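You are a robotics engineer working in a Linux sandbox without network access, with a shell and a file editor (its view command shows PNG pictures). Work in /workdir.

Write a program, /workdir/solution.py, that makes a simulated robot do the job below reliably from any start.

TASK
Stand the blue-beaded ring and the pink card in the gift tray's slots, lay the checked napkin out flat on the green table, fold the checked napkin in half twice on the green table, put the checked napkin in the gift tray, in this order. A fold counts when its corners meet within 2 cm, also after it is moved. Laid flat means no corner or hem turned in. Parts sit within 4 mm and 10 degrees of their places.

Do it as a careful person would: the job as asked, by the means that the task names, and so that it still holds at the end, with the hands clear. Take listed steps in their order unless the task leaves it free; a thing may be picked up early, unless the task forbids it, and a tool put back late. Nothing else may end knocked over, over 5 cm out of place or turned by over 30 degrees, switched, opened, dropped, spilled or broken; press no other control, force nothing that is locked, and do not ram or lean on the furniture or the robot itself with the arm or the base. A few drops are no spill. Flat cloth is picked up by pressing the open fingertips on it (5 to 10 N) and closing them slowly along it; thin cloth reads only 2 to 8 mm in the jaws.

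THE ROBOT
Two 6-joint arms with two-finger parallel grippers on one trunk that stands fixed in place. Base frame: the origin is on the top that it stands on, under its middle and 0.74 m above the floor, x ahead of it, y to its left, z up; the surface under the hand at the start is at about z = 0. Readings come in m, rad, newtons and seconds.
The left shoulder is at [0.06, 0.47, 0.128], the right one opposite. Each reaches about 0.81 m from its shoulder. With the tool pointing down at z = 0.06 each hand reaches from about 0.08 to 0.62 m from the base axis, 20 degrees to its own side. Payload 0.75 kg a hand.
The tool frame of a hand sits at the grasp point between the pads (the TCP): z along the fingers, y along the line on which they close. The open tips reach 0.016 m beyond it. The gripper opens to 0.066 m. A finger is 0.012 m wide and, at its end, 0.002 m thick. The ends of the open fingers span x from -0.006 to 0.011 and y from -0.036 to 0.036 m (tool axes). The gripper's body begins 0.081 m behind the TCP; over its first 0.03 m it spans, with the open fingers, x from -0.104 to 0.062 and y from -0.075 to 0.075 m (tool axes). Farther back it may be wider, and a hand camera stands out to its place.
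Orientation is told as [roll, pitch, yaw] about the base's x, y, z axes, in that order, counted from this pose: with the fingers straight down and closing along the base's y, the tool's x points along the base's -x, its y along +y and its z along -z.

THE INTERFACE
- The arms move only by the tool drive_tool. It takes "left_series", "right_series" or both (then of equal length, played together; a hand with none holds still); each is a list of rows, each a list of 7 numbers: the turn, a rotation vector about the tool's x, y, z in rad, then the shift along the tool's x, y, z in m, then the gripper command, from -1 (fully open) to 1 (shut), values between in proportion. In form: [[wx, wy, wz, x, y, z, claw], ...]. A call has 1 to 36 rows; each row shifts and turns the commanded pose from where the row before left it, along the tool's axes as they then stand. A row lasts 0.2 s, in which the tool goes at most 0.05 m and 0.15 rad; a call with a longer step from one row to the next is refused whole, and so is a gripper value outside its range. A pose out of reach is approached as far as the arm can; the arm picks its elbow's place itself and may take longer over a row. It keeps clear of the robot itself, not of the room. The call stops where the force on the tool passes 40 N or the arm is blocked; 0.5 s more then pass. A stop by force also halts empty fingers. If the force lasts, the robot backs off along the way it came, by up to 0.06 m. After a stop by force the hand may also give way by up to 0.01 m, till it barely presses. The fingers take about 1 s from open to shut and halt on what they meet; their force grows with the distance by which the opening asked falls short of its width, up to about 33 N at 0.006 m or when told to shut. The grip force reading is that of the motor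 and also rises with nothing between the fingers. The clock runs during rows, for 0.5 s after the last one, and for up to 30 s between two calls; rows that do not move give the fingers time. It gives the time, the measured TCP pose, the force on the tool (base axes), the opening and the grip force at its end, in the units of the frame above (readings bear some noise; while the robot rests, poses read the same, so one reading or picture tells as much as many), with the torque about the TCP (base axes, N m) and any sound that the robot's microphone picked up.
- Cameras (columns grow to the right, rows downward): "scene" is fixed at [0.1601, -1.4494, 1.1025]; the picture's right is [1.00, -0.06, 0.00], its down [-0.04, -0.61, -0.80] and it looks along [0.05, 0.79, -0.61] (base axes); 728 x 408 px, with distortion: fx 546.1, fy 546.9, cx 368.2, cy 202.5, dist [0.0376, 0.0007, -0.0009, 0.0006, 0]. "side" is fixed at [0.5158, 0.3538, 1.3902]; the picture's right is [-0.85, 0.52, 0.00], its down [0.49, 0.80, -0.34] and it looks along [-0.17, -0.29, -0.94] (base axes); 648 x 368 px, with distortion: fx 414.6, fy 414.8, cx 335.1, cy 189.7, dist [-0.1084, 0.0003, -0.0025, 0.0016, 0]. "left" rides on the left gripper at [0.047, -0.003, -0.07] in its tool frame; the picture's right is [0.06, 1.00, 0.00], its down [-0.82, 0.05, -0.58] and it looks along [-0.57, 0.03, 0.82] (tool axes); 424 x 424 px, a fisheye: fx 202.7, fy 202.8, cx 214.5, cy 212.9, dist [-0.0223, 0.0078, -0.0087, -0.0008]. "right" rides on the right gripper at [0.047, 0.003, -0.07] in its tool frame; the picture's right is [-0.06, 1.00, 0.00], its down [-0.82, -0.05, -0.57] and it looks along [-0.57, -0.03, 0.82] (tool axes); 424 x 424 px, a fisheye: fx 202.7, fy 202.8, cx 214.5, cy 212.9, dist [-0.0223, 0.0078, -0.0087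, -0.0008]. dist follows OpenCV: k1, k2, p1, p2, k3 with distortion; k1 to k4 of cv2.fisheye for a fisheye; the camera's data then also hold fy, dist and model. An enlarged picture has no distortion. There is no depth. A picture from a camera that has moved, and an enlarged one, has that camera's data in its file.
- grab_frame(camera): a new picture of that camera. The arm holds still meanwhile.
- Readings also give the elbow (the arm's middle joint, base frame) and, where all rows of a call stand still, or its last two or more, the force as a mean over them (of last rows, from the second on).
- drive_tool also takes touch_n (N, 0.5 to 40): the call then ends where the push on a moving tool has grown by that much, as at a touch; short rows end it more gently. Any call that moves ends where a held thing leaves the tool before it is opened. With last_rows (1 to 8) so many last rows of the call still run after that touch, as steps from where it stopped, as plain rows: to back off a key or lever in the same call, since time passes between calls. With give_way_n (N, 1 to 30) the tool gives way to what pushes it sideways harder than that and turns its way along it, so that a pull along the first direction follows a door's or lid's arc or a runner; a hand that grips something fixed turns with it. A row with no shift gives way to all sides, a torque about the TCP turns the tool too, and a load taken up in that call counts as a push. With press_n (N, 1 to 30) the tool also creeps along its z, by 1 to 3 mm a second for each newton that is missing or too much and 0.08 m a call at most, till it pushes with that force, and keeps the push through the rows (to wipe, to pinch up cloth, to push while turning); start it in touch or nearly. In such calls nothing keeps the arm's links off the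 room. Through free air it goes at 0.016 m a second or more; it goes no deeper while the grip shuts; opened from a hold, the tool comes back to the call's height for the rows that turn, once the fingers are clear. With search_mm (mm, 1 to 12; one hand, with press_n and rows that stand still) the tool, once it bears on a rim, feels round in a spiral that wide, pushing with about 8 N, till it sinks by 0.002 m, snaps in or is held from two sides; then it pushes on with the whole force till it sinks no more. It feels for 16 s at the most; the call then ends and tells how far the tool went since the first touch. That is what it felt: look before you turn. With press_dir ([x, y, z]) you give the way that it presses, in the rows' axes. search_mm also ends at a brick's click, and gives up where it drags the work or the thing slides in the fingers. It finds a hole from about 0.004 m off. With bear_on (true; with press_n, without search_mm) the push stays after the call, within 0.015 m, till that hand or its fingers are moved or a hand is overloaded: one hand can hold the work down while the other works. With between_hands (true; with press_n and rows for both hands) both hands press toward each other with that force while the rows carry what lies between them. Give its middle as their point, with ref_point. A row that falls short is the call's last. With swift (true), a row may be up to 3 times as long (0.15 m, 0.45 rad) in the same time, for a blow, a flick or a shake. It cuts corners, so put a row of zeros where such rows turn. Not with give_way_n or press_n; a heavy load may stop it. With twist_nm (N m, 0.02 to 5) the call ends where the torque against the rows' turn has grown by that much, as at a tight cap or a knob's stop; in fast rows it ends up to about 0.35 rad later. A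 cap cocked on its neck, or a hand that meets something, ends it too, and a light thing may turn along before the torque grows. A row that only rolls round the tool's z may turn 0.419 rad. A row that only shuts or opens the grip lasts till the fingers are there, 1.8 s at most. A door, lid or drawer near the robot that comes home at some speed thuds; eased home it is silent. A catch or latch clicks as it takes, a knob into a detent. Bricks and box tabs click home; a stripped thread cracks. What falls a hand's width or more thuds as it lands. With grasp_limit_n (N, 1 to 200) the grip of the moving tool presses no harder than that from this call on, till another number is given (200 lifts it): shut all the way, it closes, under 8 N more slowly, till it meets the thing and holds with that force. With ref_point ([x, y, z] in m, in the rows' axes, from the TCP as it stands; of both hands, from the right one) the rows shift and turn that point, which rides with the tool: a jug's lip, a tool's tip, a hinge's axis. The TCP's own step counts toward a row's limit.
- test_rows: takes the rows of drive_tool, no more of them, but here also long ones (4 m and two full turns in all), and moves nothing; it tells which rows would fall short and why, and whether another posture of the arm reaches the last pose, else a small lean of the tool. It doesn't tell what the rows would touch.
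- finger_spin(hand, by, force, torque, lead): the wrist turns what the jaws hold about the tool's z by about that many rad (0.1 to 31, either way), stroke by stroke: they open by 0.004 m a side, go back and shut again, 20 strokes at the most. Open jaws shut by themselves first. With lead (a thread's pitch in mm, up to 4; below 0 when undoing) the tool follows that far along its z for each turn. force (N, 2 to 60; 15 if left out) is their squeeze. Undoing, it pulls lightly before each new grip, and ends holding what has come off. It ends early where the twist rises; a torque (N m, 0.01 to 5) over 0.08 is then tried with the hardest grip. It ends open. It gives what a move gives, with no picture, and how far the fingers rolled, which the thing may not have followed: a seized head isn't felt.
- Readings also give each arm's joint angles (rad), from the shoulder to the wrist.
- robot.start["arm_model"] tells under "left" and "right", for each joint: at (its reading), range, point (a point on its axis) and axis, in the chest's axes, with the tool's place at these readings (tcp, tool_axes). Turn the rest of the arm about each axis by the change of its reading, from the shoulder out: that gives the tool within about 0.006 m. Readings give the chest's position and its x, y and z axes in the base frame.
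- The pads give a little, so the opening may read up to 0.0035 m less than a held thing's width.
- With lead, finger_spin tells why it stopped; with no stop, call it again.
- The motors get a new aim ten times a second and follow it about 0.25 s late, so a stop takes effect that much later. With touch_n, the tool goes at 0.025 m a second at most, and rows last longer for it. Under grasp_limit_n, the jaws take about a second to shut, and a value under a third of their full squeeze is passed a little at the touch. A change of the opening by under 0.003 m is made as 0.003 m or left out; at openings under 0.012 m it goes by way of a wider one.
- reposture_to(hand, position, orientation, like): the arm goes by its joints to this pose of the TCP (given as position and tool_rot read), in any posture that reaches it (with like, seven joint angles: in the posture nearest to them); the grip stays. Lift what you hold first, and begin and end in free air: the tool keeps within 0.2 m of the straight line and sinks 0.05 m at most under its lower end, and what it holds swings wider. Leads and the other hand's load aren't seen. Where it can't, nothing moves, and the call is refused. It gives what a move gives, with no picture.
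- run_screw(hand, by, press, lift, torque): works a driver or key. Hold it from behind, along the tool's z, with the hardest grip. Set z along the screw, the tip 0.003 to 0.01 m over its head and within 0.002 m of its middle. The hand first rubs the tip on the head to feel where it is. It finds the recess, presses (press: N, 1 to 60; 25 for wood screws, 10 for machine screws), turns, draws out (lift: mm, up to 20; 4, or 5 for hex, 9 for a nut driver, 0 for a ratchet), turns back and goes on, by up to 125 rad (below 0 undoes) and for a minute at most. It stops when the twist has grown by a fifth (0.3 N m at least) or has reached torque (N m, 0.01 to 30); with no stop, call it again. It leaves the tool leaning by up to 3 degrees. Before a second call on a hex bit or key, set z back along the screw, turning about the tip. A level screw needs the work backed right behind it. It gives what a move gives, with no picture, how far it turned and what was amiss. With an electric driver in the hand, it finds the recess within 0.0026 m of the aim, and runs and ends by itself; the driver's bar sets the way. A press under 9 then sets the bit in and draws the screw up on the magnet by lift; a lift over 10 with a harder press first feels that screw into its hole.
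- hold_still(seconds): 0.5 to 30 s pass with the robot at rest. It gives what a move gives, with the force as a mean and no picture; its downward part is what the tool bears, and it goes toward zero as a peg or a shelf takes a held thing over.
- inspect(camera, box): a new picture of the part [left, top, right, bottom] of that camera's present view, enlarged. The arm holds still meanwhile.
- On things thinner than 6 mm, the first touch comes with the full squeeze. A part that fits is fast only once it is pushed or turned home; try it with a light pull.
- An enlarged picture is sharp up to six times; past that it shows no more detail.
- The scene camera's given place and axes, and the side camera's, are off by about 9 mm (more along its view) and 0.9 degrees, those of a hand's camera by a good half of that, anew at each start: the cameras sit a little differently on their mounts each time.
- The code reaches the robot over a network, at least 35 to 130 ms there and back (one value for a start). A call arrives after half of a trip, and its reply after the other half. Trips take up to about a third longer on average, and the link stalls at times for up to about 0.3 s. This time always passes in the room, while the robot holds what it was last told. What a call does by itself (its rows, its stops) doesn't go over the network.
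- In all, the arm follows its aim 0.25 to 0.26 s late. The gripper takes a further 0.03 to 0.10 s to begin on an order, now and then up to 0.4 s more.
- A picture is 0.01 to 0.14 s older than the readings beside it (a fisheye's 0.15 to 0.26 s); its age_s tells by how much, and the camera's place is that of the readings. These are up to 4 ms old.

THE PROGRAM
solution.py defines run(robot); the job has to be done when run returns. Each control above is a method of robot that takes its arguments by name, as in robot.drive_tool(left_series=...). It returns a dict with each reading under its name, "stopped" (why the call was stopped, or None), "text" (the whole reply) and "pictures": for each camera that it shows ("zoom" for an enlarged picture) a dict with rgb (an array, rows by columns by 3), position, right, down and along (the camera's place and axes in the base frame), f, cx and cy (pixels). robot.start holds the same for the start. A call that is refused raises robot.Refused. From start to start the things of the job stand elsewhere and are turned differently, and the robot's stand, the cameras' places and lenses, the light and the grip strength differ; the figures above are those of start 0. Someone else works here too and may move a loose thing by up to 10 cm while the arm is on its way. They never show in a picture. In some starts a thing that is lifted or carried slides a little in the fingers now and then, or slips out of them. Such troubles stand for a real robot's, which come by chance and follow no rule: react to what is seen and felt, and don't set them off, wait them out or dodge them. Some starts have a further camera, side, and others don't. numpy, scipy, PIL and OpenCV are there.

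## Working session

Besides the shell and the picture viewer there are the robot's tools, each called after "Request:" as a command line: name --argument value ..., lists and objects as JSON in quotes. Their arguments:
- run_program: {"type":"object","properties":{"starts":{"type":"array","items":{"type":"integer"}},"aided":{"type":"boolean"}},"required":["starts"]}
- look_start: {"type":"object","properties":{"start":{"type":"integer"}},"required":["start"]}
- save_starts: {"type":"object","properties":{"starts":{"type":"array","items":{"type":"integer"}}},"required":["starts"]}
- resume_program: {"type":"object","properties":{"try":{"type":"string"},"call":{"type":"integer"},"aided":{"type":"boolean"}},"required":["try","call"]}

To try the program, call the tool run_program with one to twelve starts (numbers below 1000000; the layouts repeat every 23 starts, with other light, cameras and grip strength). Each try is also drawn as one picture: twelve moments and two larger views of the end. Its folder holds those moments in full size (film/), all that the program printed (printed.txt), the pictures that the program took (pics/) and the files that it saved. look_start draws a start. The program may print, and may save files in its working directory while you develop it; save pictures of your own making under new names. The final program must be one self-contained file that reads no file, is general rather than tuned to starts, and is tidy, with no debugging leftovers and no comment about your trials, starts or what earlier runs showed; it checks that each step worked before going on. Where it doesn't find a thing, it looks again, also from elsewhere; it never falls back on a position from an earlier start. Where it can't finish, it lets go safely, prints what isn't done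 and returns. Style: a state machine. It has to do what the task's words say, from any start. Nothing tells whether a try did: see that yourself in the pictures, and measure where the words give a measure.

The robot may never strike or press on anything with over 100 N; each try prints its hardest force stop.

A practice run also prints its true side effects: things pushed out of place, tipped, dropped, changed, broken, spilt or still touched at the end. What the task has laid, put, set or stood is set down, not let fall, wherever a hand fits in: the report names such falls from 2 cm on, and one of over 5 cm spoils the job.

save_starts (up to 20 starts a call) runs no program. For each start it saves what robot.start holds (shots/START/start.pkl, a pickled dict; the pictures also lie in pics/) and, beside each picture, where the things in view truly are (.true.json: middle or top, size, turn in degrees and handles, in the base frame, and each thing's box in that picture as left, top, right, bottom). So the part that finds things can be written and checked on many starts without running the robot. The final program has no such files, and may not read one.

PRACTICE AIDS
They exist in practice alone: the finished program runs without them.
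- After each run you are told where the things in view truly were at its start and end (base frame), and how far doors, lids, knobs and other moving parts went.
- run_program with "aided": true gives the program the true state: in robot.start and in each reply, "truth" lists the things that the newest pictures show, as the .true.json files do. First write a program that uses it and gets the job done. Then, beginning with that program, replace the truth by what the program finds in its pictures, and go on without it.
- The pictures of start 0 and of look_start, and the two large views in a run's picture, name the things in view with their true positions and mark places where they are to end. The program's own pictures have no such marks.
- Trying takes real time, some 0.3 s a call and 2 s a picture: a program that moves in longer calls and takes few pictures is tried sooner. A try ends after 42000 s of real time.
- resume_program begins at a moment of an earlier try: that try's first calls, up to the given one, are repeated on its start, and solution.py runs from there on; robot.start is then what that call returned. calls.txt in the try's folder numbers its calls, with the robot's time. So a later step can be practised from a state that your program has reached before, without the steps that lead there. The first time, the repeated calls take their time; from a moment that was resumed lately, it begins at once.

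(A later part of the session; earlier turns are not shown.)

```bash
cd /workdir; cat src/c_picture.py src/d_calib.py
```

```text
from b_arm import *

# ---------------------------------------------------------------------------- pictures


class View:
    """A hand camera's lens at a pose: maps between points and pixels."""

    def __init__(self, data, pose):
        self.p, self.R = pose
        self.focal = np.array([data["f"], data.get("fy", data["f"])])
        self.centre = np.array([data["cx"], data["cy"]])
        self.fisheye = data["dist"] if data.get("model") == "fisheye" else None

    def stretch(self, angle):
        k, a = self.fisheye, np.minimum(angle * angle, 1.7)
        return 1 + a * (k[0] + a * (k[1] + a * (k[2] + a * k[3])))

    def project(self, points):
        c = (np.asarray(points, float) - self.p) @ self.R
        if self.fisheye is None:
            return c[..., :2] / np.maximum(c[..., 2:], 1e-6) * self.focal + self.centre
        angle = np.arctan2(norm(c[..., :2]), c[..., 2])
        return unit(c[..., :2]) * (angle * self.stretch(angle))[..., None] * self.focal + self.centre

    def rays(self, pixels):
        xy = (np.asarray(pixels, float) - self.centre) / self.focal
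        if self.fisheye is None:
            return unit(np.concatenate([xy, np.ones_like(xy[..., :1])], -1)) @ self.R.T
        angle = radius = norm(xy)
        for _ in range(8):
            angle = radius / self.stretch(angle)
        return np.concatenate([unit(xy) * np.sin(angle)[..., None], np.cos(angle)[..., None]], -1) @ self.R.T

    def on_level(self, pixels, z):
        """Where the pixels' rays meet the level z; far away for rays that miss it."""
        rays = self.rays(pixels)
        return self.p + rays * ((z - self.p[2]) / np.minimum(rays[..., 2], -1e-3))[..., None]


class Picture:
    """A hand camera's picture, its colours told relative to the green of the table."""

    def __init__(self, arm, data, green=None):
        self.arm, self.data, self.width = arm, data, arm.gap
        self.q = arm.joints_of(compose(camera_pose(data), inverse(arm.mount)), arm.q)
        rgb = ndimage.gaussian_filter(data["rgb"].astype(np.float32), (0.7, 0.7, 0)) + 2
        self.green = table_green(rgb) if green is None else green
        self.rgb = rgb / self.green.astype(np.float32)
        self.light = self.rgb[..., 1]
        self.red = np.log(self.rgb[..., 0] / self.light)
        self.blue = np.log(self.rgb[..., 2] / self.light)

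    def view(self, errors=None):
        return View(self.data, self.arm.camera_at(self.q, errors))

    def view_from_tool(self, errors=None):
        return View(self.data, self.arm.mount_with(self.arm.errors if errors is None else errors))

    def shows(self, pixels):
        height, width = self.light.shape
        inside = (pixels > 3).all(-1) & (pixels < [width - 4, height - 4]).all(-1)
        if self.data.get("model") == "fisheye":
            inside &= norm(pixels - [self.data["cx"], self.data["cy"]]) < 0.485 * width
        return inside


def table_green(rgb):
    rgb = rgb[::3, ::3].reshape(-1, 3)
    red, blue = np.log(rgb[:, 0] / rgb[:, 1]), np.log(rgb[:, 2] / rgb[:, 1])
    green = (rgb[:, 1] > 70) & (blue < -0.1) & (blue > -0.48) & (red > -0.25) & (red < -0.45 * blue - 0.1)
    return np.median(rgb[green if green.any() else slice(None)], axis=0)


def sample(image, pixels):
    return ndimage.map_coordinates(image, [pixels[..., 1], pixels[..., 0]], order=1, mode="nearest")


def pixels_of(mask):
    return np.argwhere(mask)[:, ::-1].astype(float)


def blobs(mask, least):
    """The connected parts of a mask with at least so many pixels, largest first."""
    labels, count = ndimage.label(mask)
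    sizes = np.bincount(labels.ravel(), minlength=count + 1)[1:]
    return [labels == i + 1 for i in np.argsort(-sizes) if sizes[i] >= least]


Outline = namedtuple("Outline", "points along outward")


def straight_outline(a, b, outward, count, trim=0.08):
    t = np.linspace(trim, 1 - trim, count)[:, None]
    return Outline(a + (b - a) * t, np.tile(unit(b - a), (count, 1)), np.tile(outward, (count, 1)))


def joined(outlines):
    return Outline(*(np.concatenate(part) for part in zip(*outlines)))


Edges = namedtuple("Edges", "pixels normals step")


def find_edges(view, outline, image, reach):
    """Next to each point of an outline, the place where the image rises most steeply outward."""
    start = view.project(outline.points)
    along = unit(view.project(outline.points + 1e-4 * outline.along) - start)
    normals = along[:, ::-1] * [-1, 1]
    normals *= np.sign(((view.project(outline.points + 1e-4 * outline.outward) - start) * normals).sum(1))[:, None]
    offsets = np.arange(-reach - 4, reach + 4.01, 0.5)
    profile = sample(image, start[:, None] + normals[:, None] * offsets[:, None])
    rise = profile[:, 6:] - profile[:, :-6]
    rows, best = np.arange(len(start))[:, None], np.argmax(rise[:, 5:-5], axis=1)[:, None] + 5
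    around = np.arange(-5, 6)
    weights = np.maximum(rise[rows, best + around] - rise[rows, best] / 2, 0)
    offset = offsets[best[:, 0] + 3] + 0.5 * (weights @ around) / np.maximum(weights.sum(1), 1e-9)
    return Edges(start + normals * offset[:, None], normals, rise[rows, best][:, 0])


def edge_misses(view, points, edges):
    return ((view.project(points) - edges.pixels) * edges.normals).sum(1)


def tempered(misses, tolerance):
    """Misses scaled down where they are far beyond a tolerance, so that strays count little in a fit."""
    return np.sign(misses) * tolerance * np.sqrt(np.log1p((misses / tolerance) ** 2))
from c_picture import *

# ---------------------------------------------------------------------------- calibration

TRAY_SIZE = np.array([0.300, 0.250])        # its first side runs from the napkin's bed to the slots
TRAY_RIM = 0.0285                           # height of the rounded rim's outline


def finger_outline(width):
    """Edges of both fingers as their own camera sees them, in the tool frame."""
    edges = [([0.0085, 0.0026, 0.0163], [0.0170, 0.0198, -0.025], [0, 1, 1], 8, 0.1),
             ([0.0085, 0.0001, 0.0163], [-0.0011, 0.0001, 0.0163], [0, -1, 1], 4, 0.25),
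             ([-0.0011, 0.0001, 0.0163], [-0.0180, 0.0047, -0.030], [-1, -1, 0], 10, 0.1)]
    return joined(straight_outline((a - TIP + Y * width / 2) * mirror, (b - TIP + Y * width / 2) * mirror,
                                   mirror * outward, count, trim)
                  for mirror in (np.array([1, 1, 1]), np.array([1, -1, 1]))
                  for a, b, outward, count, trim in edges)


def fit_camera_to_fingers(pictures):
    """Shift an arm's camera till the fingers lie where its pictures show them; returns their edges."""
    first, arm = pictures[0], pictures[0].arm
    backlit = np.minimum(np.percentile([p.light for p in pictures], 80, axis=0), 0.7)
    outline = finger_outline(first.width)
    blurred = ndimage.gaussian_filter(backlit, 2.0)
    view = first.view_from_tool(np.zeros_like(arm.errors))
    steps = np.arange(-0.018, 0.0181, 0.0015)
    shifts = np.array(list(itertools.product(steps, repeat=3)))[:, None]
    contrast = sum(sign * sample(blurred, view.project(outline.points + sign * 0.0012 * outline.outward - shifts))
                   for sign in (1, -1))
    arm.errors[11:14] = shifts[np.argmax(contrast.sum(1)), 0]
    for reach in (5, 2):
        edges = find_edges(first.view_from_tool(), outline, backlit, reach)

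        def misses(mount):
            view = first.view_from_tool(np.r_[arm.errors[:11], mount])
            return np.r_[edge_misses(view, outline.points, edges) / 0.2, mount / Arm.SPREAD[11:]]

        arm.errors[11:] = least_squares(misses, arm.errors[11:], loss="soft_l1", x_scale=0.005).x
    return first, outline.points, edges


def table_outline(table):
    """The table's four edges; table holds its yaw and how far each edge lies along its normal."""
    normals = [heading(table[0] + k * np.pi / 2) for k in range(4)]
    corners = [normals[k] * table[1 + k] + normals[k - 1] * table[1 + (k - 1) % 4] for k in range(4)]
    return joined(straight_outline(corners[k], corners[(k + 1) % 4], normals[k], 40, 0.02) for k in range(4))


def tray_outline(tray):
    """The tray's rim; tray holds its x, y and yaw. Outward is away from the table's green."""
    corners = rectangle(tray, tray[2], TRAY_SIZE + 0.0008, TRAY_RIM)
    return joined(straight_outline(corners[k], corners[(k + 1) % 4], heading(tray[2] + (k + 1) * np.pi / 2), 16)
                  for k in range(4))


def green_edges(picture, outline, reach):
    """Edges where the table's green ends, and which of them are clearly seen."""
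    view = picture.view()
    edges = find_edges(view, outline, picture.red, reach)
    near = edges.pixels[:, None] + edges.normals[:, None] * np.arange(-4, 5)[:, None]
    clear = (edges.step > 0.05) & (sample(picture.light, near).min(1) > 0.42) & picture.shows(edges.pixels)
    clear &= (np.abs(sample(picture.red, near[:, 0])) < 0.04) & (np.abs(sample(picture.blue, near[:, 0])) < 0.05)
    return edges, clear


def tray_edges(picture, tray, reach):
    outline = tray_outline(tray)
    edges, clear = green_edges(picture, outline, reach)
    return edges, clear & (((picture.view().p - outline.points) * outline.outward).sum(1) > 0.01)


def is_table(picture):
    return (np.abs(picture.red) < 0.05) & (np.abs(picture.blue) < 0.06) & (picture.light > 0.3)


def is_navy(picture):
    return (picture.blue > 0.6) & (picture.light < 0.7) & (picture.light > 0.15)


def is_pink(picture):
    return (picture.red > 0.65) & (picture.blue > 0.3) & (picture.light > 0.2)


def guess_table(pictures):
    """Rough edges of the table, from how far its green reaches in the pictures."""
    seen = [p.view().on_level(pixels_of(ndimage.binary_erosion(is_table(p), iterations=2))[::5], 0)
            for p in pictures]
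    table = [0.0]
    for k in range(4):
        normal = heading(k * np.pi / 2)
        reaches = []
        for picture, points in zip(pictures, seen):
            camera = picture.view().p
            points = points[norm(points - camera) < 3 * camera[2]]
            if len(points) > 100:
                reaches.append(np.percentile(points @ normal, 99.7))
        table.append(np.sort(reaches)[-2:].mean())
    return np.array(table)


def guess_tray(pictures):
    """Rough x, y and yaw of the tray, from the picture that shows its two slotted blocks best."""
    best, tray = 0, None
    for picture in pictures:
        view = picture.view()
        found = [[view.on_level(pixels_of(blob), 0.03) for blob in blobs(mask, 60)[:4]]
                 for mask in (is_navy(picture), is_pink(picture))]
        for navy, pink in itertools.product(*found):
            areas = [cv2.contourArea(cv2.convexHull(block[:, :2].astype(np.float32))) for block in (navy, pink)]
            a, b = navy.mean(0), pink.mean(0)
            score = min(len(navy), len(pink)) / (0.1 + abs(norm(a - b) - 0.115) / 0.01)
            if 0.08 < norm(a - b) < 0.15 and min(areas) > 0.002 and max(areas) < 0.007 and score > best:
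                yaw = bearing(a - b) - np.pi / 2
                best, tray = score, np.r_[((a + b) / 2 - 0.122 * heading(yaw))[:2], yaw]
    return tray


def calibrate(arms, pictures, tray):
    """Fit the arms' errors, the table's edges and the tray's place to the pictures.

    Returns the table, the tray and the typical miss in pixels."""
    fingers = [fit_camera_to_fingers([p for p in pictures if p.arm is arm]) for arm in arms]
    size = len(Arm.SPREAD)
    x = np.r_[np.concatenate([arm.errors for arm in arms]), guess_table(pictures), tray]
    prior = np.r_[np.zeros(2 * size), x[2 * size:]]
    spread = np.r_[Arm.SPREAD, Arm.SPREAD, [0.1] * 8]

    def split(x):
        return {arms[0]: x[:size], arms[1]: x[size:2 * size]}, x[2 * size:-3], x[-3:]

    def misses(x):
        errors, table, tray = split(x)
        points = np.r_[table_outline(table).points, tray_outline(tray).points]
        parts = [edge_misses(p.view(errors[p.arm]), points[clear], edges) / 0.5 for p, clear, edges in seen]
        parts += [edge_misses(p.view_from_tool(errors[p.arm]), tips, edges) / 0.15 for p, tips, edges in fingers]
        return np.r_[tempered(np.concatenate(parts), tolerance), (x - prior) / spread]

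    for reach, tolerance in ((24, 8), (14, 4), (7, 2), (3, 1), (2, 1)):
        errors, table, tray = split(x)
        seen = []
        for picture in pictures:
            found, clear = zip(green_edges(picture, table_outline(table), reach), tray_edges(picture, tray, reach))
            clear = np.concatenate(clear)
            seen.append((picture, clear, Edges(*(np.concatenate(part)[clear] for part in zip(*found)))))
        fit = least_squares(misses, x, x_scale=spread, max_nfev=6)
        x = fit.x
        errors, table, tray = split(x)
        for arm in arms:
            arm.errors = errors[arm].copy()
    count = sum(clear.sum() for _, clear, _ in seen)
    return table, tray, 0.5 * np.median(np.abs(fit.fun[:count]))
```

```bash
cd /workdir; cat src/e_body.py
```

```text
from d_calib import *

# ---------------------------------------------------------------------------- motion

ROW_SHIFT, ROW_TURN, ROWS = 0.038, 0.125, 36    # longest row that is planned, and rows in a call
CEILING = 0.06                                  # hands that travel keep above this

Box = namedtuple("Box", "centre yaw size top")
Choice = namedtuple("Choice", "cost pose q")


class Stopped(Trouble):
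    """The robot ended a move early."""


class Room:
    """What the arms have to keep clear of. Walls may rise from the table's far and left edges."""

    def __init__(self):
        self.table = np.array([0.0, 0.72, 0.57, 0.07, 0.6])
        self.boxes = {"mast": Box(np.zeros(3), 0.0, (0.1, 0.1), 1.0)}

    def distance(self, points, skip=()):
        """How far points are from the walls and the things on the table."""
        gaps = [self.table[1 + k] - 0.005 - points @ heading(self.table[0] + k * np.pi / 2) for k in (0, 1)]
        for name, box in self.boxes.items():
            if name not in skip:
                local = (points - at_height(box.centre, 0)) @ rot(box.yaw * Z)
                beyond = np.abs(local) - [box.size[0] / 2, box.size[1] / 2, box.top]
                gaps.append(norm(np.maximum(beyond, 0)) + np.minimum(beyond.max(-1), 0))
        return np.min(gaps, axis=0)

    def clearance(self, balls, floor=0.0, skip=()):
        """Least gap of an arm's balls to the room; its fingers may touch the table, but no raised floor."""
        centres, radii = balls
        above = (centres[:, 2] - radii - floor)[:None if floor else Arm.SOLID]
        return min((self.distance(centres, skip) - radii).min(), above.min())


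def gap_between(balls, others):
    return (norm(balls[0][:, None] - others[0]) - balls[1][:, None] - others[1]).min()


class Body:
    """Moves both arms by poses that the hands truly are to have, and takes pictures."""

    def __init__(self, robot):
        self.robot = robot
        self.left, self.right = self.arms = [Arm(robot.start, name) for name in ("left", "right")]
        self.room = Room()
        self.greens = {}

    def other(self, arm):
        return self.right if arm is self.left else self.left

    def note(self, reply):
        for arm in self.arms:
            arm.read(reply)
        return reply

    def synchronise(self, arm):
        """Make the arm's commanded pose known, by sending it to where it is."""
        p, R = arm.reading
        turn = Rotation.from_matrix(R @ DOWN).as_euler("xyz")
        arm.take_reading_as_command()
        self.note(self.robot.reposture_to(hand=arm.name, position=(p - R @ TIP).tolist(),
                                          orientation=turn.tolist(), like=np.insert(arm.q, 2, 0.0).tolist()))

    def clearance(self, postures, floor=0.0, skip=()):
        """Least gap of the arms at these joint angles to the room and to the other arm."""
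        balls = {arm: arm.balls(postures.get(arm, arm.goal)) for arm in self.arms}
        gaps = [self.room.clearance(balls[arm], floor, skip) for arm in postures]
        return min(gaps if "arms" in skip else gaps + [gap_between(*balls.values()) - 0.01])

    def ranked(self, arm, poses, costs=None, skip=()):
        """Those poses that the arm has reach and room for, with their cost and joint angles, easiest first."""
        choices = []
        for pose, cost in zip(poses, np.zeros(len(poses)) if costs is None else costs):
            q = arm.solve(pose)
            room = -1 if q is None else self.room.clearance(arm.balls(q), skip=skip)
            if room > 0.003:
                cost += (np.exp(-room / 0.015) + np.exp(-arm.margin(q) / 0.15) + 0.5 * (1 + pose.R[2, 2])
                         + 0.05 * norm(q - arm.goal) + 0.03 * q[5] ** 2)
                choices.append(Choice(cost, pose, q))
        return sorted(choices, key=lambda choice: choice.cost)

    def play(self, tracks, free=True, **options):
        """Run tracks, each a list of joint angles and openings; a short one waits at its end."""
        series = {arm: [] for arm in tracks}
        for i in range(max(len(track) for track in tracks.values())):
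            steps = {arm: (arm.command, *arm.order(*track[min(i, len(track) - 1)])) for arm, track in tracks.items()}
            parts = max(rows_between(old, new, 0.047, 0.145) for old, new, _ in steps.values())
            for arm, (old, new, claw) in steps.items():
                poses = [blend(old, new, k / parts) for k in range(parts + 1)]
                series[arm] += [drive_row(a, b, claw) for a, b in zip(poses, poses[1:])]
        for first in range(0, max(map(len, series.values())), ROWS):
            reply = self.note(self.robot.drive_tool(
                **{arm.name + "_series": rows[first:first + ROWS] for arm, rows in series.items()}, **options))
            if reply["stopped"] or "approached as far as" in reply["text"]:
                for arm in tracks:
                    arm.push = np.zeros(3)
                    self.synchronise(arm)
                raise Stopped(reply["stopped"] or "a row fell short")
        for arm in tracks if free else ():
            arm.learn()

    def plan(self, paths, starts, step=ROW_SHIFT, skip=()):
        """Joint angles, row by row, that take the hands in straight lines through equally long lists of poses."""
        corners = {arm: [arm.pose_at(starts[arm])] + list(path) for arm, path in paths.items()}
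        least = min(0.0, self.clearance(starts, skip=skip) - 0.002)
        rows = [starts]
        for k in range(min(map(len, paths.values()))):
            count = max(rows_between(*corner[k:k + 2], step, ROW_TURN) for corner in corners.values())
            for t in np.arange(1, count + 1) / count:
                poses = {arm: blend(*corner[k:k + 2], t) for arm, corner in corners.items()}
                rows.append({arm: arm.solve(pose, rows[-1][arm]) for arm, pose in poses.items()})
                if any(q is None for q in rows[-1].values()) or self.clearance(rows[-1], skip=skip) < least:
                    raise Trouble(f"no way through {[pose.p.round(2).tolist() for pose in poses.values()]}")
        return {arm: [row[arm] for row in rows[1:]] for arm in paths}

    def run(self, plans, widths=None, rest=0, **options):
        self.play({arm: [(q, (widths or {}).get(arm, arm.width)) for q in plan + plan[-1:] * rest]
                   for arm, plan in plans.items()}, **options)

    def follow(self, paths, step=ROW_SHIFT, skip=(), **options):
        self.run(self.plan(paths, {arm: arm.goal for arm in paths}, step, skip), **options)

    def move(self, poses, **options):
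        self.follow({arm: [pose] for arm, pose in poses.items()}, **options)

    def swing(self, stops):
        """Joint angles, row by row, that pass through these postures with each joint at an even pace."""
        rows = []
        for a, b in zip(stops, stops[1:]):
            ways = [[arm.pose_at(q) for q in np.linspace(a[arm], b[arm], 7)] for arm in a]
            pace = max(max(norm(v.p - u.p) / ROW_SHIFT, norm(rotvec(v.R @ u.R.T)) / ROW_TURN)
                       for way in ways for u, v in zip(way, way[1:]))
            count = max(1, int(np.ceil(6 * pace)))
            rows += [{arm: a[arm] + (b[arm] - a[arm]) * (i + 1) / count for arm in a} for i in range(count)]
        return rows

    def detours(self, starts, ends):
        """Lists of postures to pass through, the simplest first."""
        def raised(postures, by):
            found = {arm: arm.solve(arm.upright(pose.p + by * Z, yaw_of(pose.R)), q)
                     for arm, q in postures.items() for pose in [arm.pose_at(q)]}
            return {arm: postures[arm] if q is None else q for arm, q in found.items()}

        yield []
        for by in (0.06, 0.15):
            first, last = raised(starts, by), raised(ends, by)
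            yield from ([first], [last], [first, last])
            for arm in starts if len(starts) > 1 else ():
                yield [first, {**first, arm: last[arm]}, last]
        aside = {arm: np.r_[arm.parked[:5], (starts[arm][5] + ends[arm][5]) / 2] for arm in starts}
        for arm in starts:
            yield [first, {**first, arm: aside[arm]}, {**last, arm: aside[arm]}, last]
        yield [first, aside, last]
        rng = np.random.default_rng(0)
        for _ in range(60):
            via = {arm: (first[arm] + last[arm]) / 2 + rng.normal(0, 0.35, 6) * [1, 1, 1, 0.5, 1, 1] for arm in starts}
            if all(arm.margin(q) > 0 for arm, q in via.items()):
                yield from ([via], [first, via, last])

    def travel(self, postures, widths=None, rest=1, skip=()):
        """Take the arms to these joint angles by a way that is well clear of everything."""
        starts = {arm: arm.goal for arm in postures}
        at_start, at_end = (self.clearance(stop, CEILING, skip) - 0.003 for stop in (starts, postures))
        for vias in self.detours(starts, postures):
            rows = self.swing([starts, *vias, postures])
            if all(self.clearance(row, CEILING, skip) > min(0.02, at_start + 0.003 * i,
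                                                            at_end + 0.003 * (len(rows) - 1 - i))
                   for i, row in enumerate(rows)):
                return self.run({arm: [row[arm] for row in rows] for arm in postures}, widths, rest)
        raise Trouble("no free way for the arms")

    def alone(self, arm, q):
        """Postures for this arm at q, with the other one out of the way."""
        return {arm: q, self.other(arm): self.other(arm).parked}

    def settle(self, poses, tolerance=0.001, tries=3, skip=()):
        """Move in free air, and correct till the fingertips are within a tolerance."""
        for _ in range(tries):
            poses = {arm: pose for arm, pose in poses.items() if norm(arm.pose.p - pose.p) > tolerance}
            if poses:
                self.move(poses, rest=1, skip=skip)

    def bear_down(self, arms, force):
        """From just above, lower the fingertips till they sink no more, and press with this force."""
        for arm in arms:
            arm.push = -force * Z
        for _ in range(10):
            heights = {arm: arm.pose.p[2] for arm in arms}
            self.play({arm: [(arm.goal, arm.width)] * 2 for arm in arms}, free=False)
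            arms = [arm for arm in arms if heights[arm] - arm.pose.p[2] > 0.0008]
            if not arms:
                return
            for arm in arms:
                sunk = shifted(arm.chain(arm.goal)[0], (arm.pose.p[2] - heights[arm]) * Z)
                arm.goal = arm.invert(sunk, arm.goal)[0]
        raise Trouble("the fingertips found nothing to bear on")

    def grip(self, widths, pace=None, **options):
        """Set the openings; with a pace, by about so much in each row."""
        count = 1 if pace is None else max(1, int(max(abs(w - arm.width) for arm, w in widths.items()) / pace))
        self.play({arm: [(arm.goal + 0.0003 * ((count - 1 - i) % 2), arm.width + (w - arm.width) * (i + 1) / count)
                         for i in range(count)] for arm, w in widths.items()}, free=False, **options)

    def look(self, arm):
        data = self.robot.grab_frame(camera=arm.name)["pictures"][arm.name]
        return Picture(arm, data, self.greens.get(arm))

    def zoom(self, arm, point, radius):
        """An enlarged picture of a ball around a point."""
        view = View(self.robot.start["pictures"][arm.name], arm.camera_at(arm.q))
        half = view.focal[0] * np.arctan2(radius, norm(point - view.p))
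        box = np.clip(view.project(point) + [[-half], [half]], 0, 2 * view.centre.min())
        data = self.robot.inspect(camera=arm.name, box=[int(v) for v in box.ravel()])["pictures"]["zoom"]
        return Picture(arm, data, self.greens.get(arm))


# Tips' x, y (toward the arm's own side) and z, the tool's yaw (inward) and lean, and the lean's bearing.
SURVEY = {"left": [(0.38, 0.33, 0.24, 0.3, 0.0, 0.3), (0.33, 0.34, 0.18, -0.9, 0.0, 0.0),
                   (0.36, 0.25, 0.16, 0.9, -0.3, 0.9), (0.30, 0.22, 0.20, 2.3, -0.1, 0.9),
                   (0.24, 0.12, 0.17, 2.6, 0.2, 2.0), (0.33, 0.00, 0.20, 1.5, 0.35, 1.2),
                   (0.42, -0.08, 0.15, 1.3, 0.75, 1.0), (0.27, -0.12, 0.16, 1.0, 0.7, 1.2)],
          "right": [(0.36, 0.16, 0.22, 0.9, 0.3, 0.9), (0.27, 0.14, 0.17, 2.4, 0.0, 0.9),
                    (0.26, 0.36, 0.24, 0.0, -0.2, 0.5), (0.38, 0.30, 0.14, -0.7, 0.0, 0.0),
                    (0.31, 0.32, 0.17, 0.9, -0.35, 0.6), (0.45, 0.36, 0.19, 0.1, -0.1, 0.3),
                    (0.33, 0.42, 0.20, -1.4, 0.2, -0.8), (0.42, 0.42, 0.13, 2.0, 0.3, 1.5)]}


def survey(body):
    """Pictures of the table from a round of postures."""
    pictures = []
    for stop in zip(*(SURVEY[arm.name] for arm in body.arms)):
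        postures = {}
        for arm, (x, y, z, yaw, lean, toward) in zip(body.arms, stop):
            postures[arm] = arm.solve(Pose(np.array([x, arm.side * y, z]),
                                           attitude(-arm.side * yaw, lean, -arm.side * toward)))
        body.travel(postures, widths=dict.fromkeys(body.arms, OPEN))
        pictures += [body.look(arm) for arm in body.arms]
    return pictures
```

```bash
cd /workdir; cat src/f_map.py src/g_cloth.py
```

```text
from e_body import *

# ---------------------------------------------------------------------------- the napkin, seen from above

SIDE = 0.34                 # of the napkin
BITE = 0.044                # the jaws' opening for a pinch

Corner = namedtuple("Corner", "index p outward angle true")
Grip = namedtuple("Grip", "p across")       # where to pinch, and the bearing along which the jaws close
Hem = namedtuple("Hem", "merit grips")


def in_sight(picture, points):
    """Which points lie in a picture and are hidden neither by its hand's fingers nor by its body."""
    hand, camera = picture.arm.pose_at(picture.q), picture.view_from_tool().p
    rays = unit((points - hand.p) @ hand.R - camera)
    free = picture.shows(picture.view().project(points)) & (rays[..., 2] > 0.35)
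    for mirror in (np.array([1, 1, 1]), np.array([1, -1, 1])):
        front, outer, back, inner = ((np.array(p) + Y * picture.width / 2) * mirror - camera for p in (
            [0.005, 0.001, 0.001], [0.018, 0.02, -0.041], [-0.005, 0.0, 0.0], [-0.02, 0.003, -0.046]))
        sides = unit([np.cross(outer, front), np.cross(front, back), np.cross(back, inner)]) * mirror[1]
        free &= (rays @ sides.T).max(-1) > 0.025
    return free


def checks(image, mask):
    """For each cell a number whose angle is four times that of the checks, and whose size is up to one."""
    def blur(values, width, order=0):
        return ndimage.gaussian_filter(values.astype(np.float32), width, order)

    image = (image - blur(image * mask, 5) / np.maximum(blur(mask, 5), 1e-3)) * mask
    saddle = blur(image, 2, (0, 2)) - blur(image, 2, (2, 0)) + 2j * blur(image, 2, (1, 1))
    return mask * saddle ** 2 / np.maximum(blur(np.abs(saddle) ** 2, 4), 1e-4)


def fit_line(points):
    """A point on the line through these points, and its direction from the first toward the last."""
    direction = np.linalg.svd(points - points.mean(0), full_matrices=False)[2][0]
    return points.mean(0), direction * np.sign(direction @ (points[-1] - points[0]))


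def crossing(first, second):
    (a, u), (b, v) = first, second
    return a + u * np.cross(b - a, v)[2] / np.cross(u, v)[2]


class TopView:
    """The napkin as several pictures show it, laid onto a grid at the height of a level."""

    CELL = 0.002

    def __init__(self, pictures, room, level=0.002, centre=(0.37, 0.05), size=(0.8, 1.2), skip=()):
        self.origin = at_height(np.asarray(centre[:2]) - np.asarray(size) / 2, level)
        points = self.points(np.moveaxis(np.indices((np.array(size) / self.CELL).astype(int))[::-1], 0, -1))
        total, cloth, weave = (np.zeros(points.shape[:2], kind) for kind in (float, float, complex))
        self.rgb = np.zeros(points.shape)
        for picture in pictures:
            view = picture.view()
            pixels = view.project(points)
            blue, red = sample(picture.blue, pixels), sample(picture.red, pixels)
            free = in_sight(picture, points) & (sample(picture.light, pixels) > 0.25)
            weight = np.minimum(ndimage.distance_transform_edt(free) / 10, 1) ** 2
            weight *= (view.p[2] / norm(points - view.p)) ** 4 / norm(points - view.p) ** 2
            share = np.clip((red + 0.5 * blue) / 0.195, 0, 1) * (blue > red)
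            total += weight
            cloth += weight * share
            weave += weight * checks(blue - red, ndimage.binary_erosion(free & (share > 0.5)))
            self.rgb += weight[..., None] * np.stack([sample(picture.rgb[..., k], pixels) for k in range(3)], -1)
        seen = total > 0.02
        total = np.maximum(total, 1e-9)
        self.rgb /= total[..., None]
        self.share, self.weave = cloth / total, weave / total
        self.bare = ndimage.binary_dilation(seen & (self.share < 0.5), iterations=3) * 1.0
        cloth = ndimage.binary_opening(seen & (room.distance(points, skip) > 0) & (self.share >= 0.5))
        found = blobs(ndimage.binary_fill_holes(cloth), 500)
        if not found:
            raise Trouble("the napkin is not in view")
        self.mask = max(found, key=lambda blob: np.abs(self.weave[blob]).sum())
        self.depth = (ndimage.distance_transform_edt(self.mask) - 0.5) * self.CELL
        self.cloth = self.points(pixels_of(self.mask))
        self.area, self.middle = len(self.cloth) * self.CELL ** 2, self.cloth.mean(0)
        self.outline = self.trace()

    def points(self, cells):
        return self.origin + self.CELL * np.concatenate([cells[..., ::-1], 0 * cells[..., :1]], -1)

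    def cells(self, points):
        return (np.asarray(points) - self.origin)[..., 1::-1] / self.CELL

    def trace(self):
        """Points round the napkin, a cell apart and counter-clockwise."""
        fine = cv2.resize(ndimage.gaussian_filter(self.mask.astype(np.float32), 0.7), None, fx=3, fy=3) > 0.5
        contour = max(cv2.findContours(fine.astype(np.uint8), cv2.RETR_EXTERNAL, cv2.CHAIN_APPROX_NONE)[0], key=len)
        points = ndimage.gaussian_filter1d(self.points((contour[:, 0] - 1) / 3), 2, axis=0, mode="wrap")
        along = np.r_[0, np.cumsum(norm(np.diff(points, axis=0)))]
        return np.array([np.interp(np.arange(0, along[-1], self.CELL), along, c) for c in points.T]).T

    def at(self, index):
        return self.outline[np.asarray(index) % len(self.outline)]

    def grain(self, point, radius=0.018):
        """Bearing of the checks round a point, up to quarter turns, and how plain it is."""
        weave = self.weave[self.mask][norm(self.cloth - point) < radius]
        return -np.angle(weave.sum()) / 4, abs(weave.sum()) / max(np.abs(weave).sum(), 1e-9)

    def corners(self, span=13):
        """The outline's convex corners; true ones are square, with both sides along the checks."""
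        index = np.arange(len(self.outline))
        back, on = (unit(self.at(index + k * span) - self.at(index + k * 2)) for k in (-1, 1))
        turn = np.arctan2(np.cross(-back, on)[:, 2], (-back * on).sum(1))
        corners = []
        for i in np.flatnonzero((turn > 0.5) & (turn == ndimage.maximum_filter1d(turn, span, mode="wrap"))):
            sides = [fit_line(self.at(i + k * np.arange(3, span + 1))) for k in (-1, 1)]
            p, inward = crossing(*sides), unit(sides[0][1] + sides[1][1])
            p = p if norm(p - self.at(i)) < 0.008 else self.at(i)
            angle = np.arccos(np.clip(sides[0][1] @ sides[1][1], -1, 1))
            grain, plain = self.grain(p + 0.025 * inward)
            askew = abs(wrap(bearing(inward) + np.pi / 4 - grain, np.pi / 2))
            square = np.exp(-((angle - 1.52) / 0.35) ** 2 - (askew / 0.3) ** 2) * min(1, 0.4 + plain)
            pointed = 0.6 * np.clip((1.3 - angle) / 0.3, 0, 1)
            if sample(self.bare, self.cells(self.at(i + np.arange(-span, span + 1)))).min() > 0.5:
                corners.append(Corner(i, p, -inward, angle, max(square, pointed)))
        return corners

    def has_room(self, grip):
        """Whether both open fingertips would stand on the cloth."""
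        tips = [grip.p + a * BITE / 2 * heading(grip.across) + b * 0.006 * heading(grip.across + np.pi / 2)
                for a in (1, -1) for b in (1, -1)]
        return sample(self.depth, self.cells(tips)).min() > 0.003

    def grip_across(self, indices):
        """The first grip across the outline, at one of these places, that has room."""
        for i in indices:
            inward = np.cross(Z, fit_line(self.at(i + np.arange(-4, 13) * np.sign(indices[-1] - indices[0])))[1])
            inward *= np.sign(indices[-1] - indices[0])
            grip = Grip(self.at(i) + (BITE / 2 + 0.008) * inward, bearing(inward))
            if self.has_room(grip):
                return grip
        return None

    def straight_run(self, corner, sense, corners):
        """The places of the outline from a corner on, for as long as it runs about straight."""
        run = corner.index + sense * np.arange(int(1.06 * SIDE / self.CELL))
        for end in range(20, len(run)):
            points = self.at(run[:end]) - corner.p
            if np.abs(np.cross(unit(points[-1]), points)[:, 2]).max() > 0.008 + 0.04 * norm(points[-1]):
                break
        last = [(k, other) for other in corners for k in range(max(20, end - 20), min(end + 5, len(run)))
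                if (run[k] - other.index) % len(self.outline) == 0]
        return (run[:last[0][0] + 1], last[0][1].true) if last else (run[:end - 8], 0.0)

    def hems(self):
        """Straight stretches of the outline to spread the napkin by, the likeliest whole hems first."""
        corners, hems = self.corners(), []
        for corner, sense in itertools.product(corners, (1, -1)):
            run, true = self.straight_run(corner, sense, corners)
            grips = [self.grip_across(ends[4:len(run) // 2]) for ends in (run, run[::-1])]
            if None in grips or norm(grips[0].p - grips[1].p) < 0.1:
                continue
            a, b = self.at(run[[0, -1]])
            inward = sense * np.cross(Z, unit(b - a))
            grains = [self.grain(p + 0.014 * inward, 0.015)[0] for p in self.at(run[6:-6:8])]
            along = np.mean(np.abs(wrap(np.array(grains) - bearing(b - a), np.pi / 2)) < 0.3)
            short = sum(max(abs((grip.p - end) @ unit(b - a)) - 0.016, 0) for grip, end in zip(grips, (a, b)))
            hems.append(Hem(norm(b - a) / SIDE * (0.4 + along) + 0.5 * (corner.true + true) - 6 * short, grips))
        return sorted(hems, key=lambda hem: -hem.merit)

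    def quad(self):
        """The four corners of straight sides fitted to the outline, and how far it strays from them."""
        corners = np.c_[cv2.boxPoints(cv2.minAreaRect(self.outline[:, :2].astype(np.float32))), [self.origin[2]] * 4]
        for _ in range(3):
            along = unit(np.roll(corners, -1, 0) - corners)
            off = np.abs(np.cross(along, self.outline[:, None] - corners)[..., 2])
            inner = norm(self.outline[:, None] - corners).min(1) > 0.012
            points = [self.outline[inner & (off.argmin(1) == k)] for k in range(4)]
            if min(map(len, points)) < 10:
                return corners, 1.0
            sides = [fit_line(side) for side in points]
            corners = np.array([crossing(sides[k - 1], sides[k]) for k in range(4)])
        return corners, max(off.min(1).max(), 0.7 * norm(self.outline[:, None] - corners).min(0).max())
from f_map import *

# ---------------------------------------------------------------------------- handling the napkin

HOVER = 0.08
TOUCH = 0.005               # height of fingertips that just touch the cloth
BENCH = np.array([0.39, 0.0, 0.0])      # where both hands work with ease
LOG = lambda *a: None


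def overview(body, centre):
    """Look at the table round a point with both hands."""
    postures = {}
    for arm in body.arms:
        poses, costs = [], []
        for out, aside, z in itertools.product((0, 0.05, 0.1, 0.17, 0.25, 0.35), (0.14, 0.2), (0.3, 0.34)):
            near = at_height(centre, z) + arm.side * aside * Y
            tip = near + out * unit(at_height(arm.shoulder - near, 0))
            aim = at_height(centre, 0) + arm.side * 0.05 * Y - tip
            poses.append(Pose(tip, attitude(bearing(tip - arm.shoulder), np.arctan2(norm(aim[:2]), z), bearing(aim))))
            costs.append(2 * norm(aim[:2]))
        postures[arm] = body.ranked(arm, poses, costs)[0].q
    body.travel(postures, widths=dict.fromkeys(body.arms, OPEN))
    return [body.look(arm) for arm in body.arms]


def level_choices(body, arm, tip, yaws, costs):
    """Poses at a point that have both fingertips level, easiest first."""
    out = tip - arm.shoulder
    ways = [(Pose(tip, attitude(yaw, lean)), cost) for yaw, cost in zip(yaws, costs)
            for lean in np.arange(-0.75, 0.76, 0.15) if lean * np.cos(yaw - bearing(out)) > -0.2 or norm(out[:2]) < 0.45]
    return body.ranked(arm, *zip(*ways))


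def pinch_choices(body, arm, grip, askew=(0, 0.25, -0.25)):
    turns = np.tile(askew, 2)
    return level_choices(body, arm, at_height(grip.p, TOUCH),
                         grip.across + np.repeat([0.5, -0.5], len(askew)) * np.pi + turns, 1.5 * np.abs(turns))


def compatible(body, choices):
    """Pairs of a choice for each hand that keep the arms apart, easiest first."""
    balls = {arm: [arm.balls(choice.q) for choice in choices[arm]] for arm in body.arms}
    pairs = []
    for (a, u), (b, v) in itertools.product(*(zip(choices[arm], balls[arm]) for arm in body.arms)):
        gap = gap_between(u, v) - 0.012
        if gap > 0:
            pairs.append((a.cost + b.cost + np.exp(-gap / 0.02), dict(zip(body.arms, (a, b)))))
    return sorted(pairs, key=lambda pair: pair[0])


def hovering(arm, pose, height=HOVER):
    above = shifted(pose, height * Z)
    return above if arm.solve(above) is not None else arm.upright(above.p, yaw_of(pose.R))


def holding(arms):
    return all(arm.gap > 0.0007 for arm in arms)


def pinch(body, poses, bite=BITE, force=4):
    """Pinch the cloth up at these poses; tells whether every hand has got it."""
    postures = {arm: arm.solve(hovering(arm, poses[arm])) if arm in poses else arm.parked for arm in body.arms}
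    body.travel(postures, widths=dict.fromkeys(poses, bite))
    body.move({arm: shifted(pose, 0.01 * Z) for arm, pose in poses.items()}, step=0.025, rest=1)
    body.move(poses, step=0.008, rest=1, free=False)
    body.bear_down(list(poses), force)
    print(' press', [((a.pose.p - P.p) * 1e3).round(1).tolist() for a, P in poses.items()], [a.force[2].round() for a in poses])
    LOG('press', poses)
    body.grip(dict.fromkeys(poses, 0.0), pace=0.006)
    gaps = [a.gap for a in poses]
    LOG('shut', poses)
    for arm in poses:
        arm.push = np.zeros(3)
    try:
        body.move({arm: shifted(arm.aim, 0.018 * Z) for arm in poses}, step=0.004, free=False)
    except Stopped:
        print(' LOST')
    print(' shut', gaps, [a.gap for a in poses])
    return holding(poses)


def open_along(body, arms, way, further, width):
    """Open the jaws with the rear fingers staying put, then stroke on along a way."""
    count = int(width / 0.008)
    paths = {arm: [shifted(arm.aim, way * width / 2 * (i + 1) / count) for i in range(count)] for arm in arms}
    tracks = {arm: [(q, width * (i + 1) / count) for i, q in enumerate(plan)]
              for arm, plan in body.plan(paths, {arm: arm.goal for arm in arms}).items()}
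    body.play(tracks, free=False)
    LOG('open', arms)
    if further:
        body.move({arm: shifted(arm.aim, way * further) for arm in arms}, step=0.008, free=False)


def withdraw(body, arms):
    for arm in arms:
        arm.push = np.zeros(3)
    body.follow({arm: [shifted(arm.aim, 0.02 * Z), hovering(arm, arm.aim)] for arm in arms}, step=0.025)


def carried(ways, least=0.0, spacing=0.08):
    """Upright poses along equally long lists of points and yaws, one list for each arm."""
    paths = {arm: [] for arm in ways}
    for k in range(len(next(iter(ways.values()))) - 1):
        count = int(max(norm(way[k + 1][0] - way[k][0]) for way in ways.values()) / spacing) + 1
        for arm, way in ways.items():
            (a, u), (b, v) = way[k:k + 2]
            paths[arm] += [arm.upright(a + (b - a) * t, u + (v - u) * t, least) for t in np.arange(1, count + 1) / count]
    return paths


def trail_lines(body, arm):
    """Where the far corner of a trailed napkin may come to lie, and the way it is trailed; best first."""
    x, y, angle = np.array(list(itertools.product(np.arange(0.2, 0.56, 0.03), np.arange(-0.12, 0.13, 0.03),
                                                  np.arange(0, 2 * np.pi, 0.15)))).T
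    tails, alongs = np.c_[x, y, 0 * x], np.c_[np.cos(angle), np.sin(angle), 0 * x]
    covered = (tails[:, None] + np.array([0, 0.13, 0.13, 0.28, 0.28, 0.45])[:, None] * alongs[:, None]
               + np.array([0, 0.11, -0.11, 0.07, -0.07, 0])[:, None] * np.cross(Z, alongs)[:, None])
    cost = (20 * np.maximum(0.035 - body.room.distance(covered).min(1), 0)
            + 8 * np.maximum(norm((covered[:, -1] - arm.shoulder)[:, :2]) - 0.58, 0)
            + 8 * np.maximum(norm((tails - arm.shoulder)[:, :2]) - 0.55, 0)
            + 8 * np.maximum(0.15 - covered[..., 0].min(1), 0) + 4 * norm(tails + 0.08 * alongs - [0.31, 0, 0]))
    return [(tails[i], alongs[i]) for i in np.argsort(cost)[:3]]


def plan_trail(body, top):
    """A pinch, and a path that lifts the napkin by it and trails it out across the table."""
    for corner in sorted(top.corners(), key=lambda corner: -norm(corner.p - top.middle) - 0.1 * corner.true):
        grips = (Grip(corner.p - bite * corner.outward, bearing(corner.outward) + turn)
                 for bite in np.arange(0.03, 0.09, 0.004) for turn in (np.pi / 2, 0))
        grip = next(filter(top.has_room, grips), None)
        for arm in sorted(body.arms, key=lambda arm: norm(corner.p - arm.shoulder) - 0.2 * arm.side) if grip else ():
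            for choice, (tail, along) in itertools.product(pinch_choices(body, arm, grip)[:6], trail_lines(body, arm)):
                yaw = yaw_of(choice.pose.R)
                last = yaw + wrap(bearing(along) - bearing(corner.outward))
                over = at_height((grip.p + top.middle) / 2, 0.2)
                way = [(at_height(grip.p, 0.03), yaw), (over, yaw), (at_height(top.middle, 0.47), (3 * yaw + last) / 4),
                       (at_height(tail - 0.03 * along, 0.49), last), (at_height(tail + 0.03 * along, 0.4), last),
                       (at_height(tail + 0.4 * along, 0.03), last), (at_height(tail + 0.43 * along, TOUCH), last)]
                path = carried({arm: way})
                try:
                    body.plan(path, {arm: choice.q}, 0.08, skip=["arms"])
                    return {arm: choice.pose}, path
                except Trouble as t:
                    print(' no trail', t)
    raise Trouble("no corner of the napkin is within reach")


class Lay:
    """Lifts the napkin by two points and lays it down behind the hands.

    The hands come down on either side of the point edge, with the cloth trailing toward back."""

    def __init__(self, body, choices, middle, turn, edge, back, hang, run, roll=0.0):
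        self.body, self.edge, self.back, self.roll = body, edge, back, roll
        self.poses = {arm: choice.pose for arm, choice in choices.items()}
        left, right = (self.poses[arm].p for arm in body.arms)
        self.span, angle, start = norm(left - right), bearing(left - right), (left + right) / 2
        self.yaws = {arm: yaw_of(pose.R) - angle for arm, pose in self.poses.items()}
        self.square = angle + turn
        aloft = at_height(edge + 0.4 * run * back, hang + 0.06)
        self.up = [(start + 0.02 * Z, angle), (at_height((start + middle) / 2, 0.5 * hang), angle),
                   (at_height((middle + aloft) / 2, hang), angle + turn / 2), (aloft, self.square)]
        self.down = self.up[-1:] + [(at_height(edge + behind * back, z), self.square) for behind, z in (
            (run, hang + 0.06), (run - 0.04, hang - 0.02), (0.85 * hang, 0.75 * hang), (0.07, 0.06))]
        plans = body.plan(self.abreast(self.up, self.span), {arm: choice.q for arm, choice in choices.items()}, 0.08)
        self.descent(self.span, {arm: plan[-1] for arm, plan in plans.items()}, 0.08)

    def abreast(self, stops, span):
        """Paths of both hands, a span apart, through a list of their middle and the bearing from right to left."""
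        return carried({arm: [(middle + arm.side * span / 2 * heading(angle), self.yaws[arm] + angle)
                              for middle, angle in stops] for arm in self.body.arms}, 0.45 if span < 0.24 else 0.0)

    def descent(self, span, starts, step):
        """Joint angles that lay the cloth down, and end with the leading fingertips on the table."""
        body = self.body
        ends = {arm: level_choices(body, arm, at_height(self.edge, TOUCH + 0.001) + arm.side * span / 2 * heading(self.square),
                                   [self.yaws[arm] + self.square], [0.0]) for arm in body.arms}
        for _, choices in compatible(body, ends)[:4]:
            paths = self.abreast(self.down, span)
            for arm, choice in choices.items():
                end = Pose(choice.pose.p, rot(self.roll * np.cross(self.back, Z)) @ choice.pose.R)
                paths[arm] += [shifted(end, 0.022 * Z + 0.015 * self.back), shifted(end, 0.01 * Z - 0.004 * self.back), end]
            try:
                return body.plan(paths, starts, step)
            except Trouble as t:
                print(' no descent', t)
        raise Trouble("the hands can't lay the napkin down there")

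    def apart(self):
        return norm(self.body.left.pose.p - self.body.right.pose.p)

    def draw_taut(self):
        """Part the hands till the cloth holds them back; returns how far apart they then are."""
        for span in np.arange(self.span + 0.014, 1.3 * SIDE, 0.014):
            self.body.follow(self.abreast(self.up[-1:] * 2, span), step=0.004, free=False)
            print('  taut', round(span, 3), round(self.apart(), 4), [a.force[1].round() for a in self.body.arms], [a.gap for a in self.body.arms])
            if span - self.apart() > 0.008:
                return self.apart()
        raise Trouble("the napkin is not held by both hands")

    def run(self, stretch):
        self.body.follow(self.abreast(self.up, self.span), step=0.033, rest=1)
        span = self.draw_taut() if stretch else self.span + 0.002
        LOG('taut', [])
        self.body.run(self.descent(span, {arm: arm.goal for arm in self.body.arms}, 0.028), rest=1, free=False)
        LOG('laid', [])
        return span


def first_lay(options):
    """The cheapest of several lays, given by cost and arguments, that the arms can carry out."""
    for _, arguments in sorted(options, key=lambda option: option[0])[:10]:
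        try:
            return Lay(*arguments)
        except Trouble as t:
            print(' no lay', t)
    return None


def plan_spread(body, grips, middle, place):
    options = []
    for ends in (grips, grips[::-1]):
        turn = wrap(np.pi / 2 - bearing(ends[0].p - ends[1].p))
        back = np.sign(np.cross(heading(ends[0].across), ends[0].p - ends[1].p)[2]) * X
        edge = place - (SIDE / 2 - 0.075) * back
        run = abs(np.clip(edge[0] + 0.46 * back[0], 0.16, 0.65) - edge[0])
        if abs(turn) < 2.0:
            pairs = compatible(body, {arm: pinch_choices(body, arm, grip)[:14] for arm, grip in zip(body.arms, ends)})
            options += [(cost + 0.3 * abs(turn), (body, choices, middle, turn, edge, back, 0.33, run, 0.14))
                        for cost, choices in pairs]
    return first_lay(options)


def spread(body, lay):
    span = lay.run(stretch=True)
    body.bear_down(body.arms, 4)
    open_along(body, body.arms, -lay.back, 0.02, BITE)
    withdraw(body, body.arms)
    return span


def plan_fold(body, grips, middle, edge, back):
    options = []
    for ends in (grips, grips[::-1]):
        turn = wrap(bearing(back) + np.pi / 2 - bearing(ends[0].p - ends[1].p), np.pi)
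        pairs = compatible(body, {arm: pinch_choices(body, arm, grip, [0])[:14] for arm, grip in zip(body.arms, ends)})
        options += [(cost, (body, choices, middle, turn, edge, back, 0.15, 0.22)) for cost, choices in pairs]
    return first_lay(options)


def fold(body, lay):
    lay.run(stretch=False)
    body.settle({arm: shifted(arm.aim, 0.003 * Z) for arm in body.arms}, 0.0015, 1)
    open_along(body, body.arms, -lay.back, 0.03, 0.03)
    withdraw(body, body.arms)


def fold_grips(corners, along, inset=0.013):
    """Grips at the middles of those two sides of the napkin that run about along a direction."""
    k = np.argmax(np.abs(unit(np.roll(corners, -1, 0) - corners)[:2] @ along))
    a, b, c, d = np.roll(corners, -k, 0)
    first, second = (a + b) / 2, (c + d) / 2
    inward = unit(second - first)
    return [Grip(first + inset * inward, bearing(b - a)), Grip(second - inset * inward, bearing(c - d))]
```

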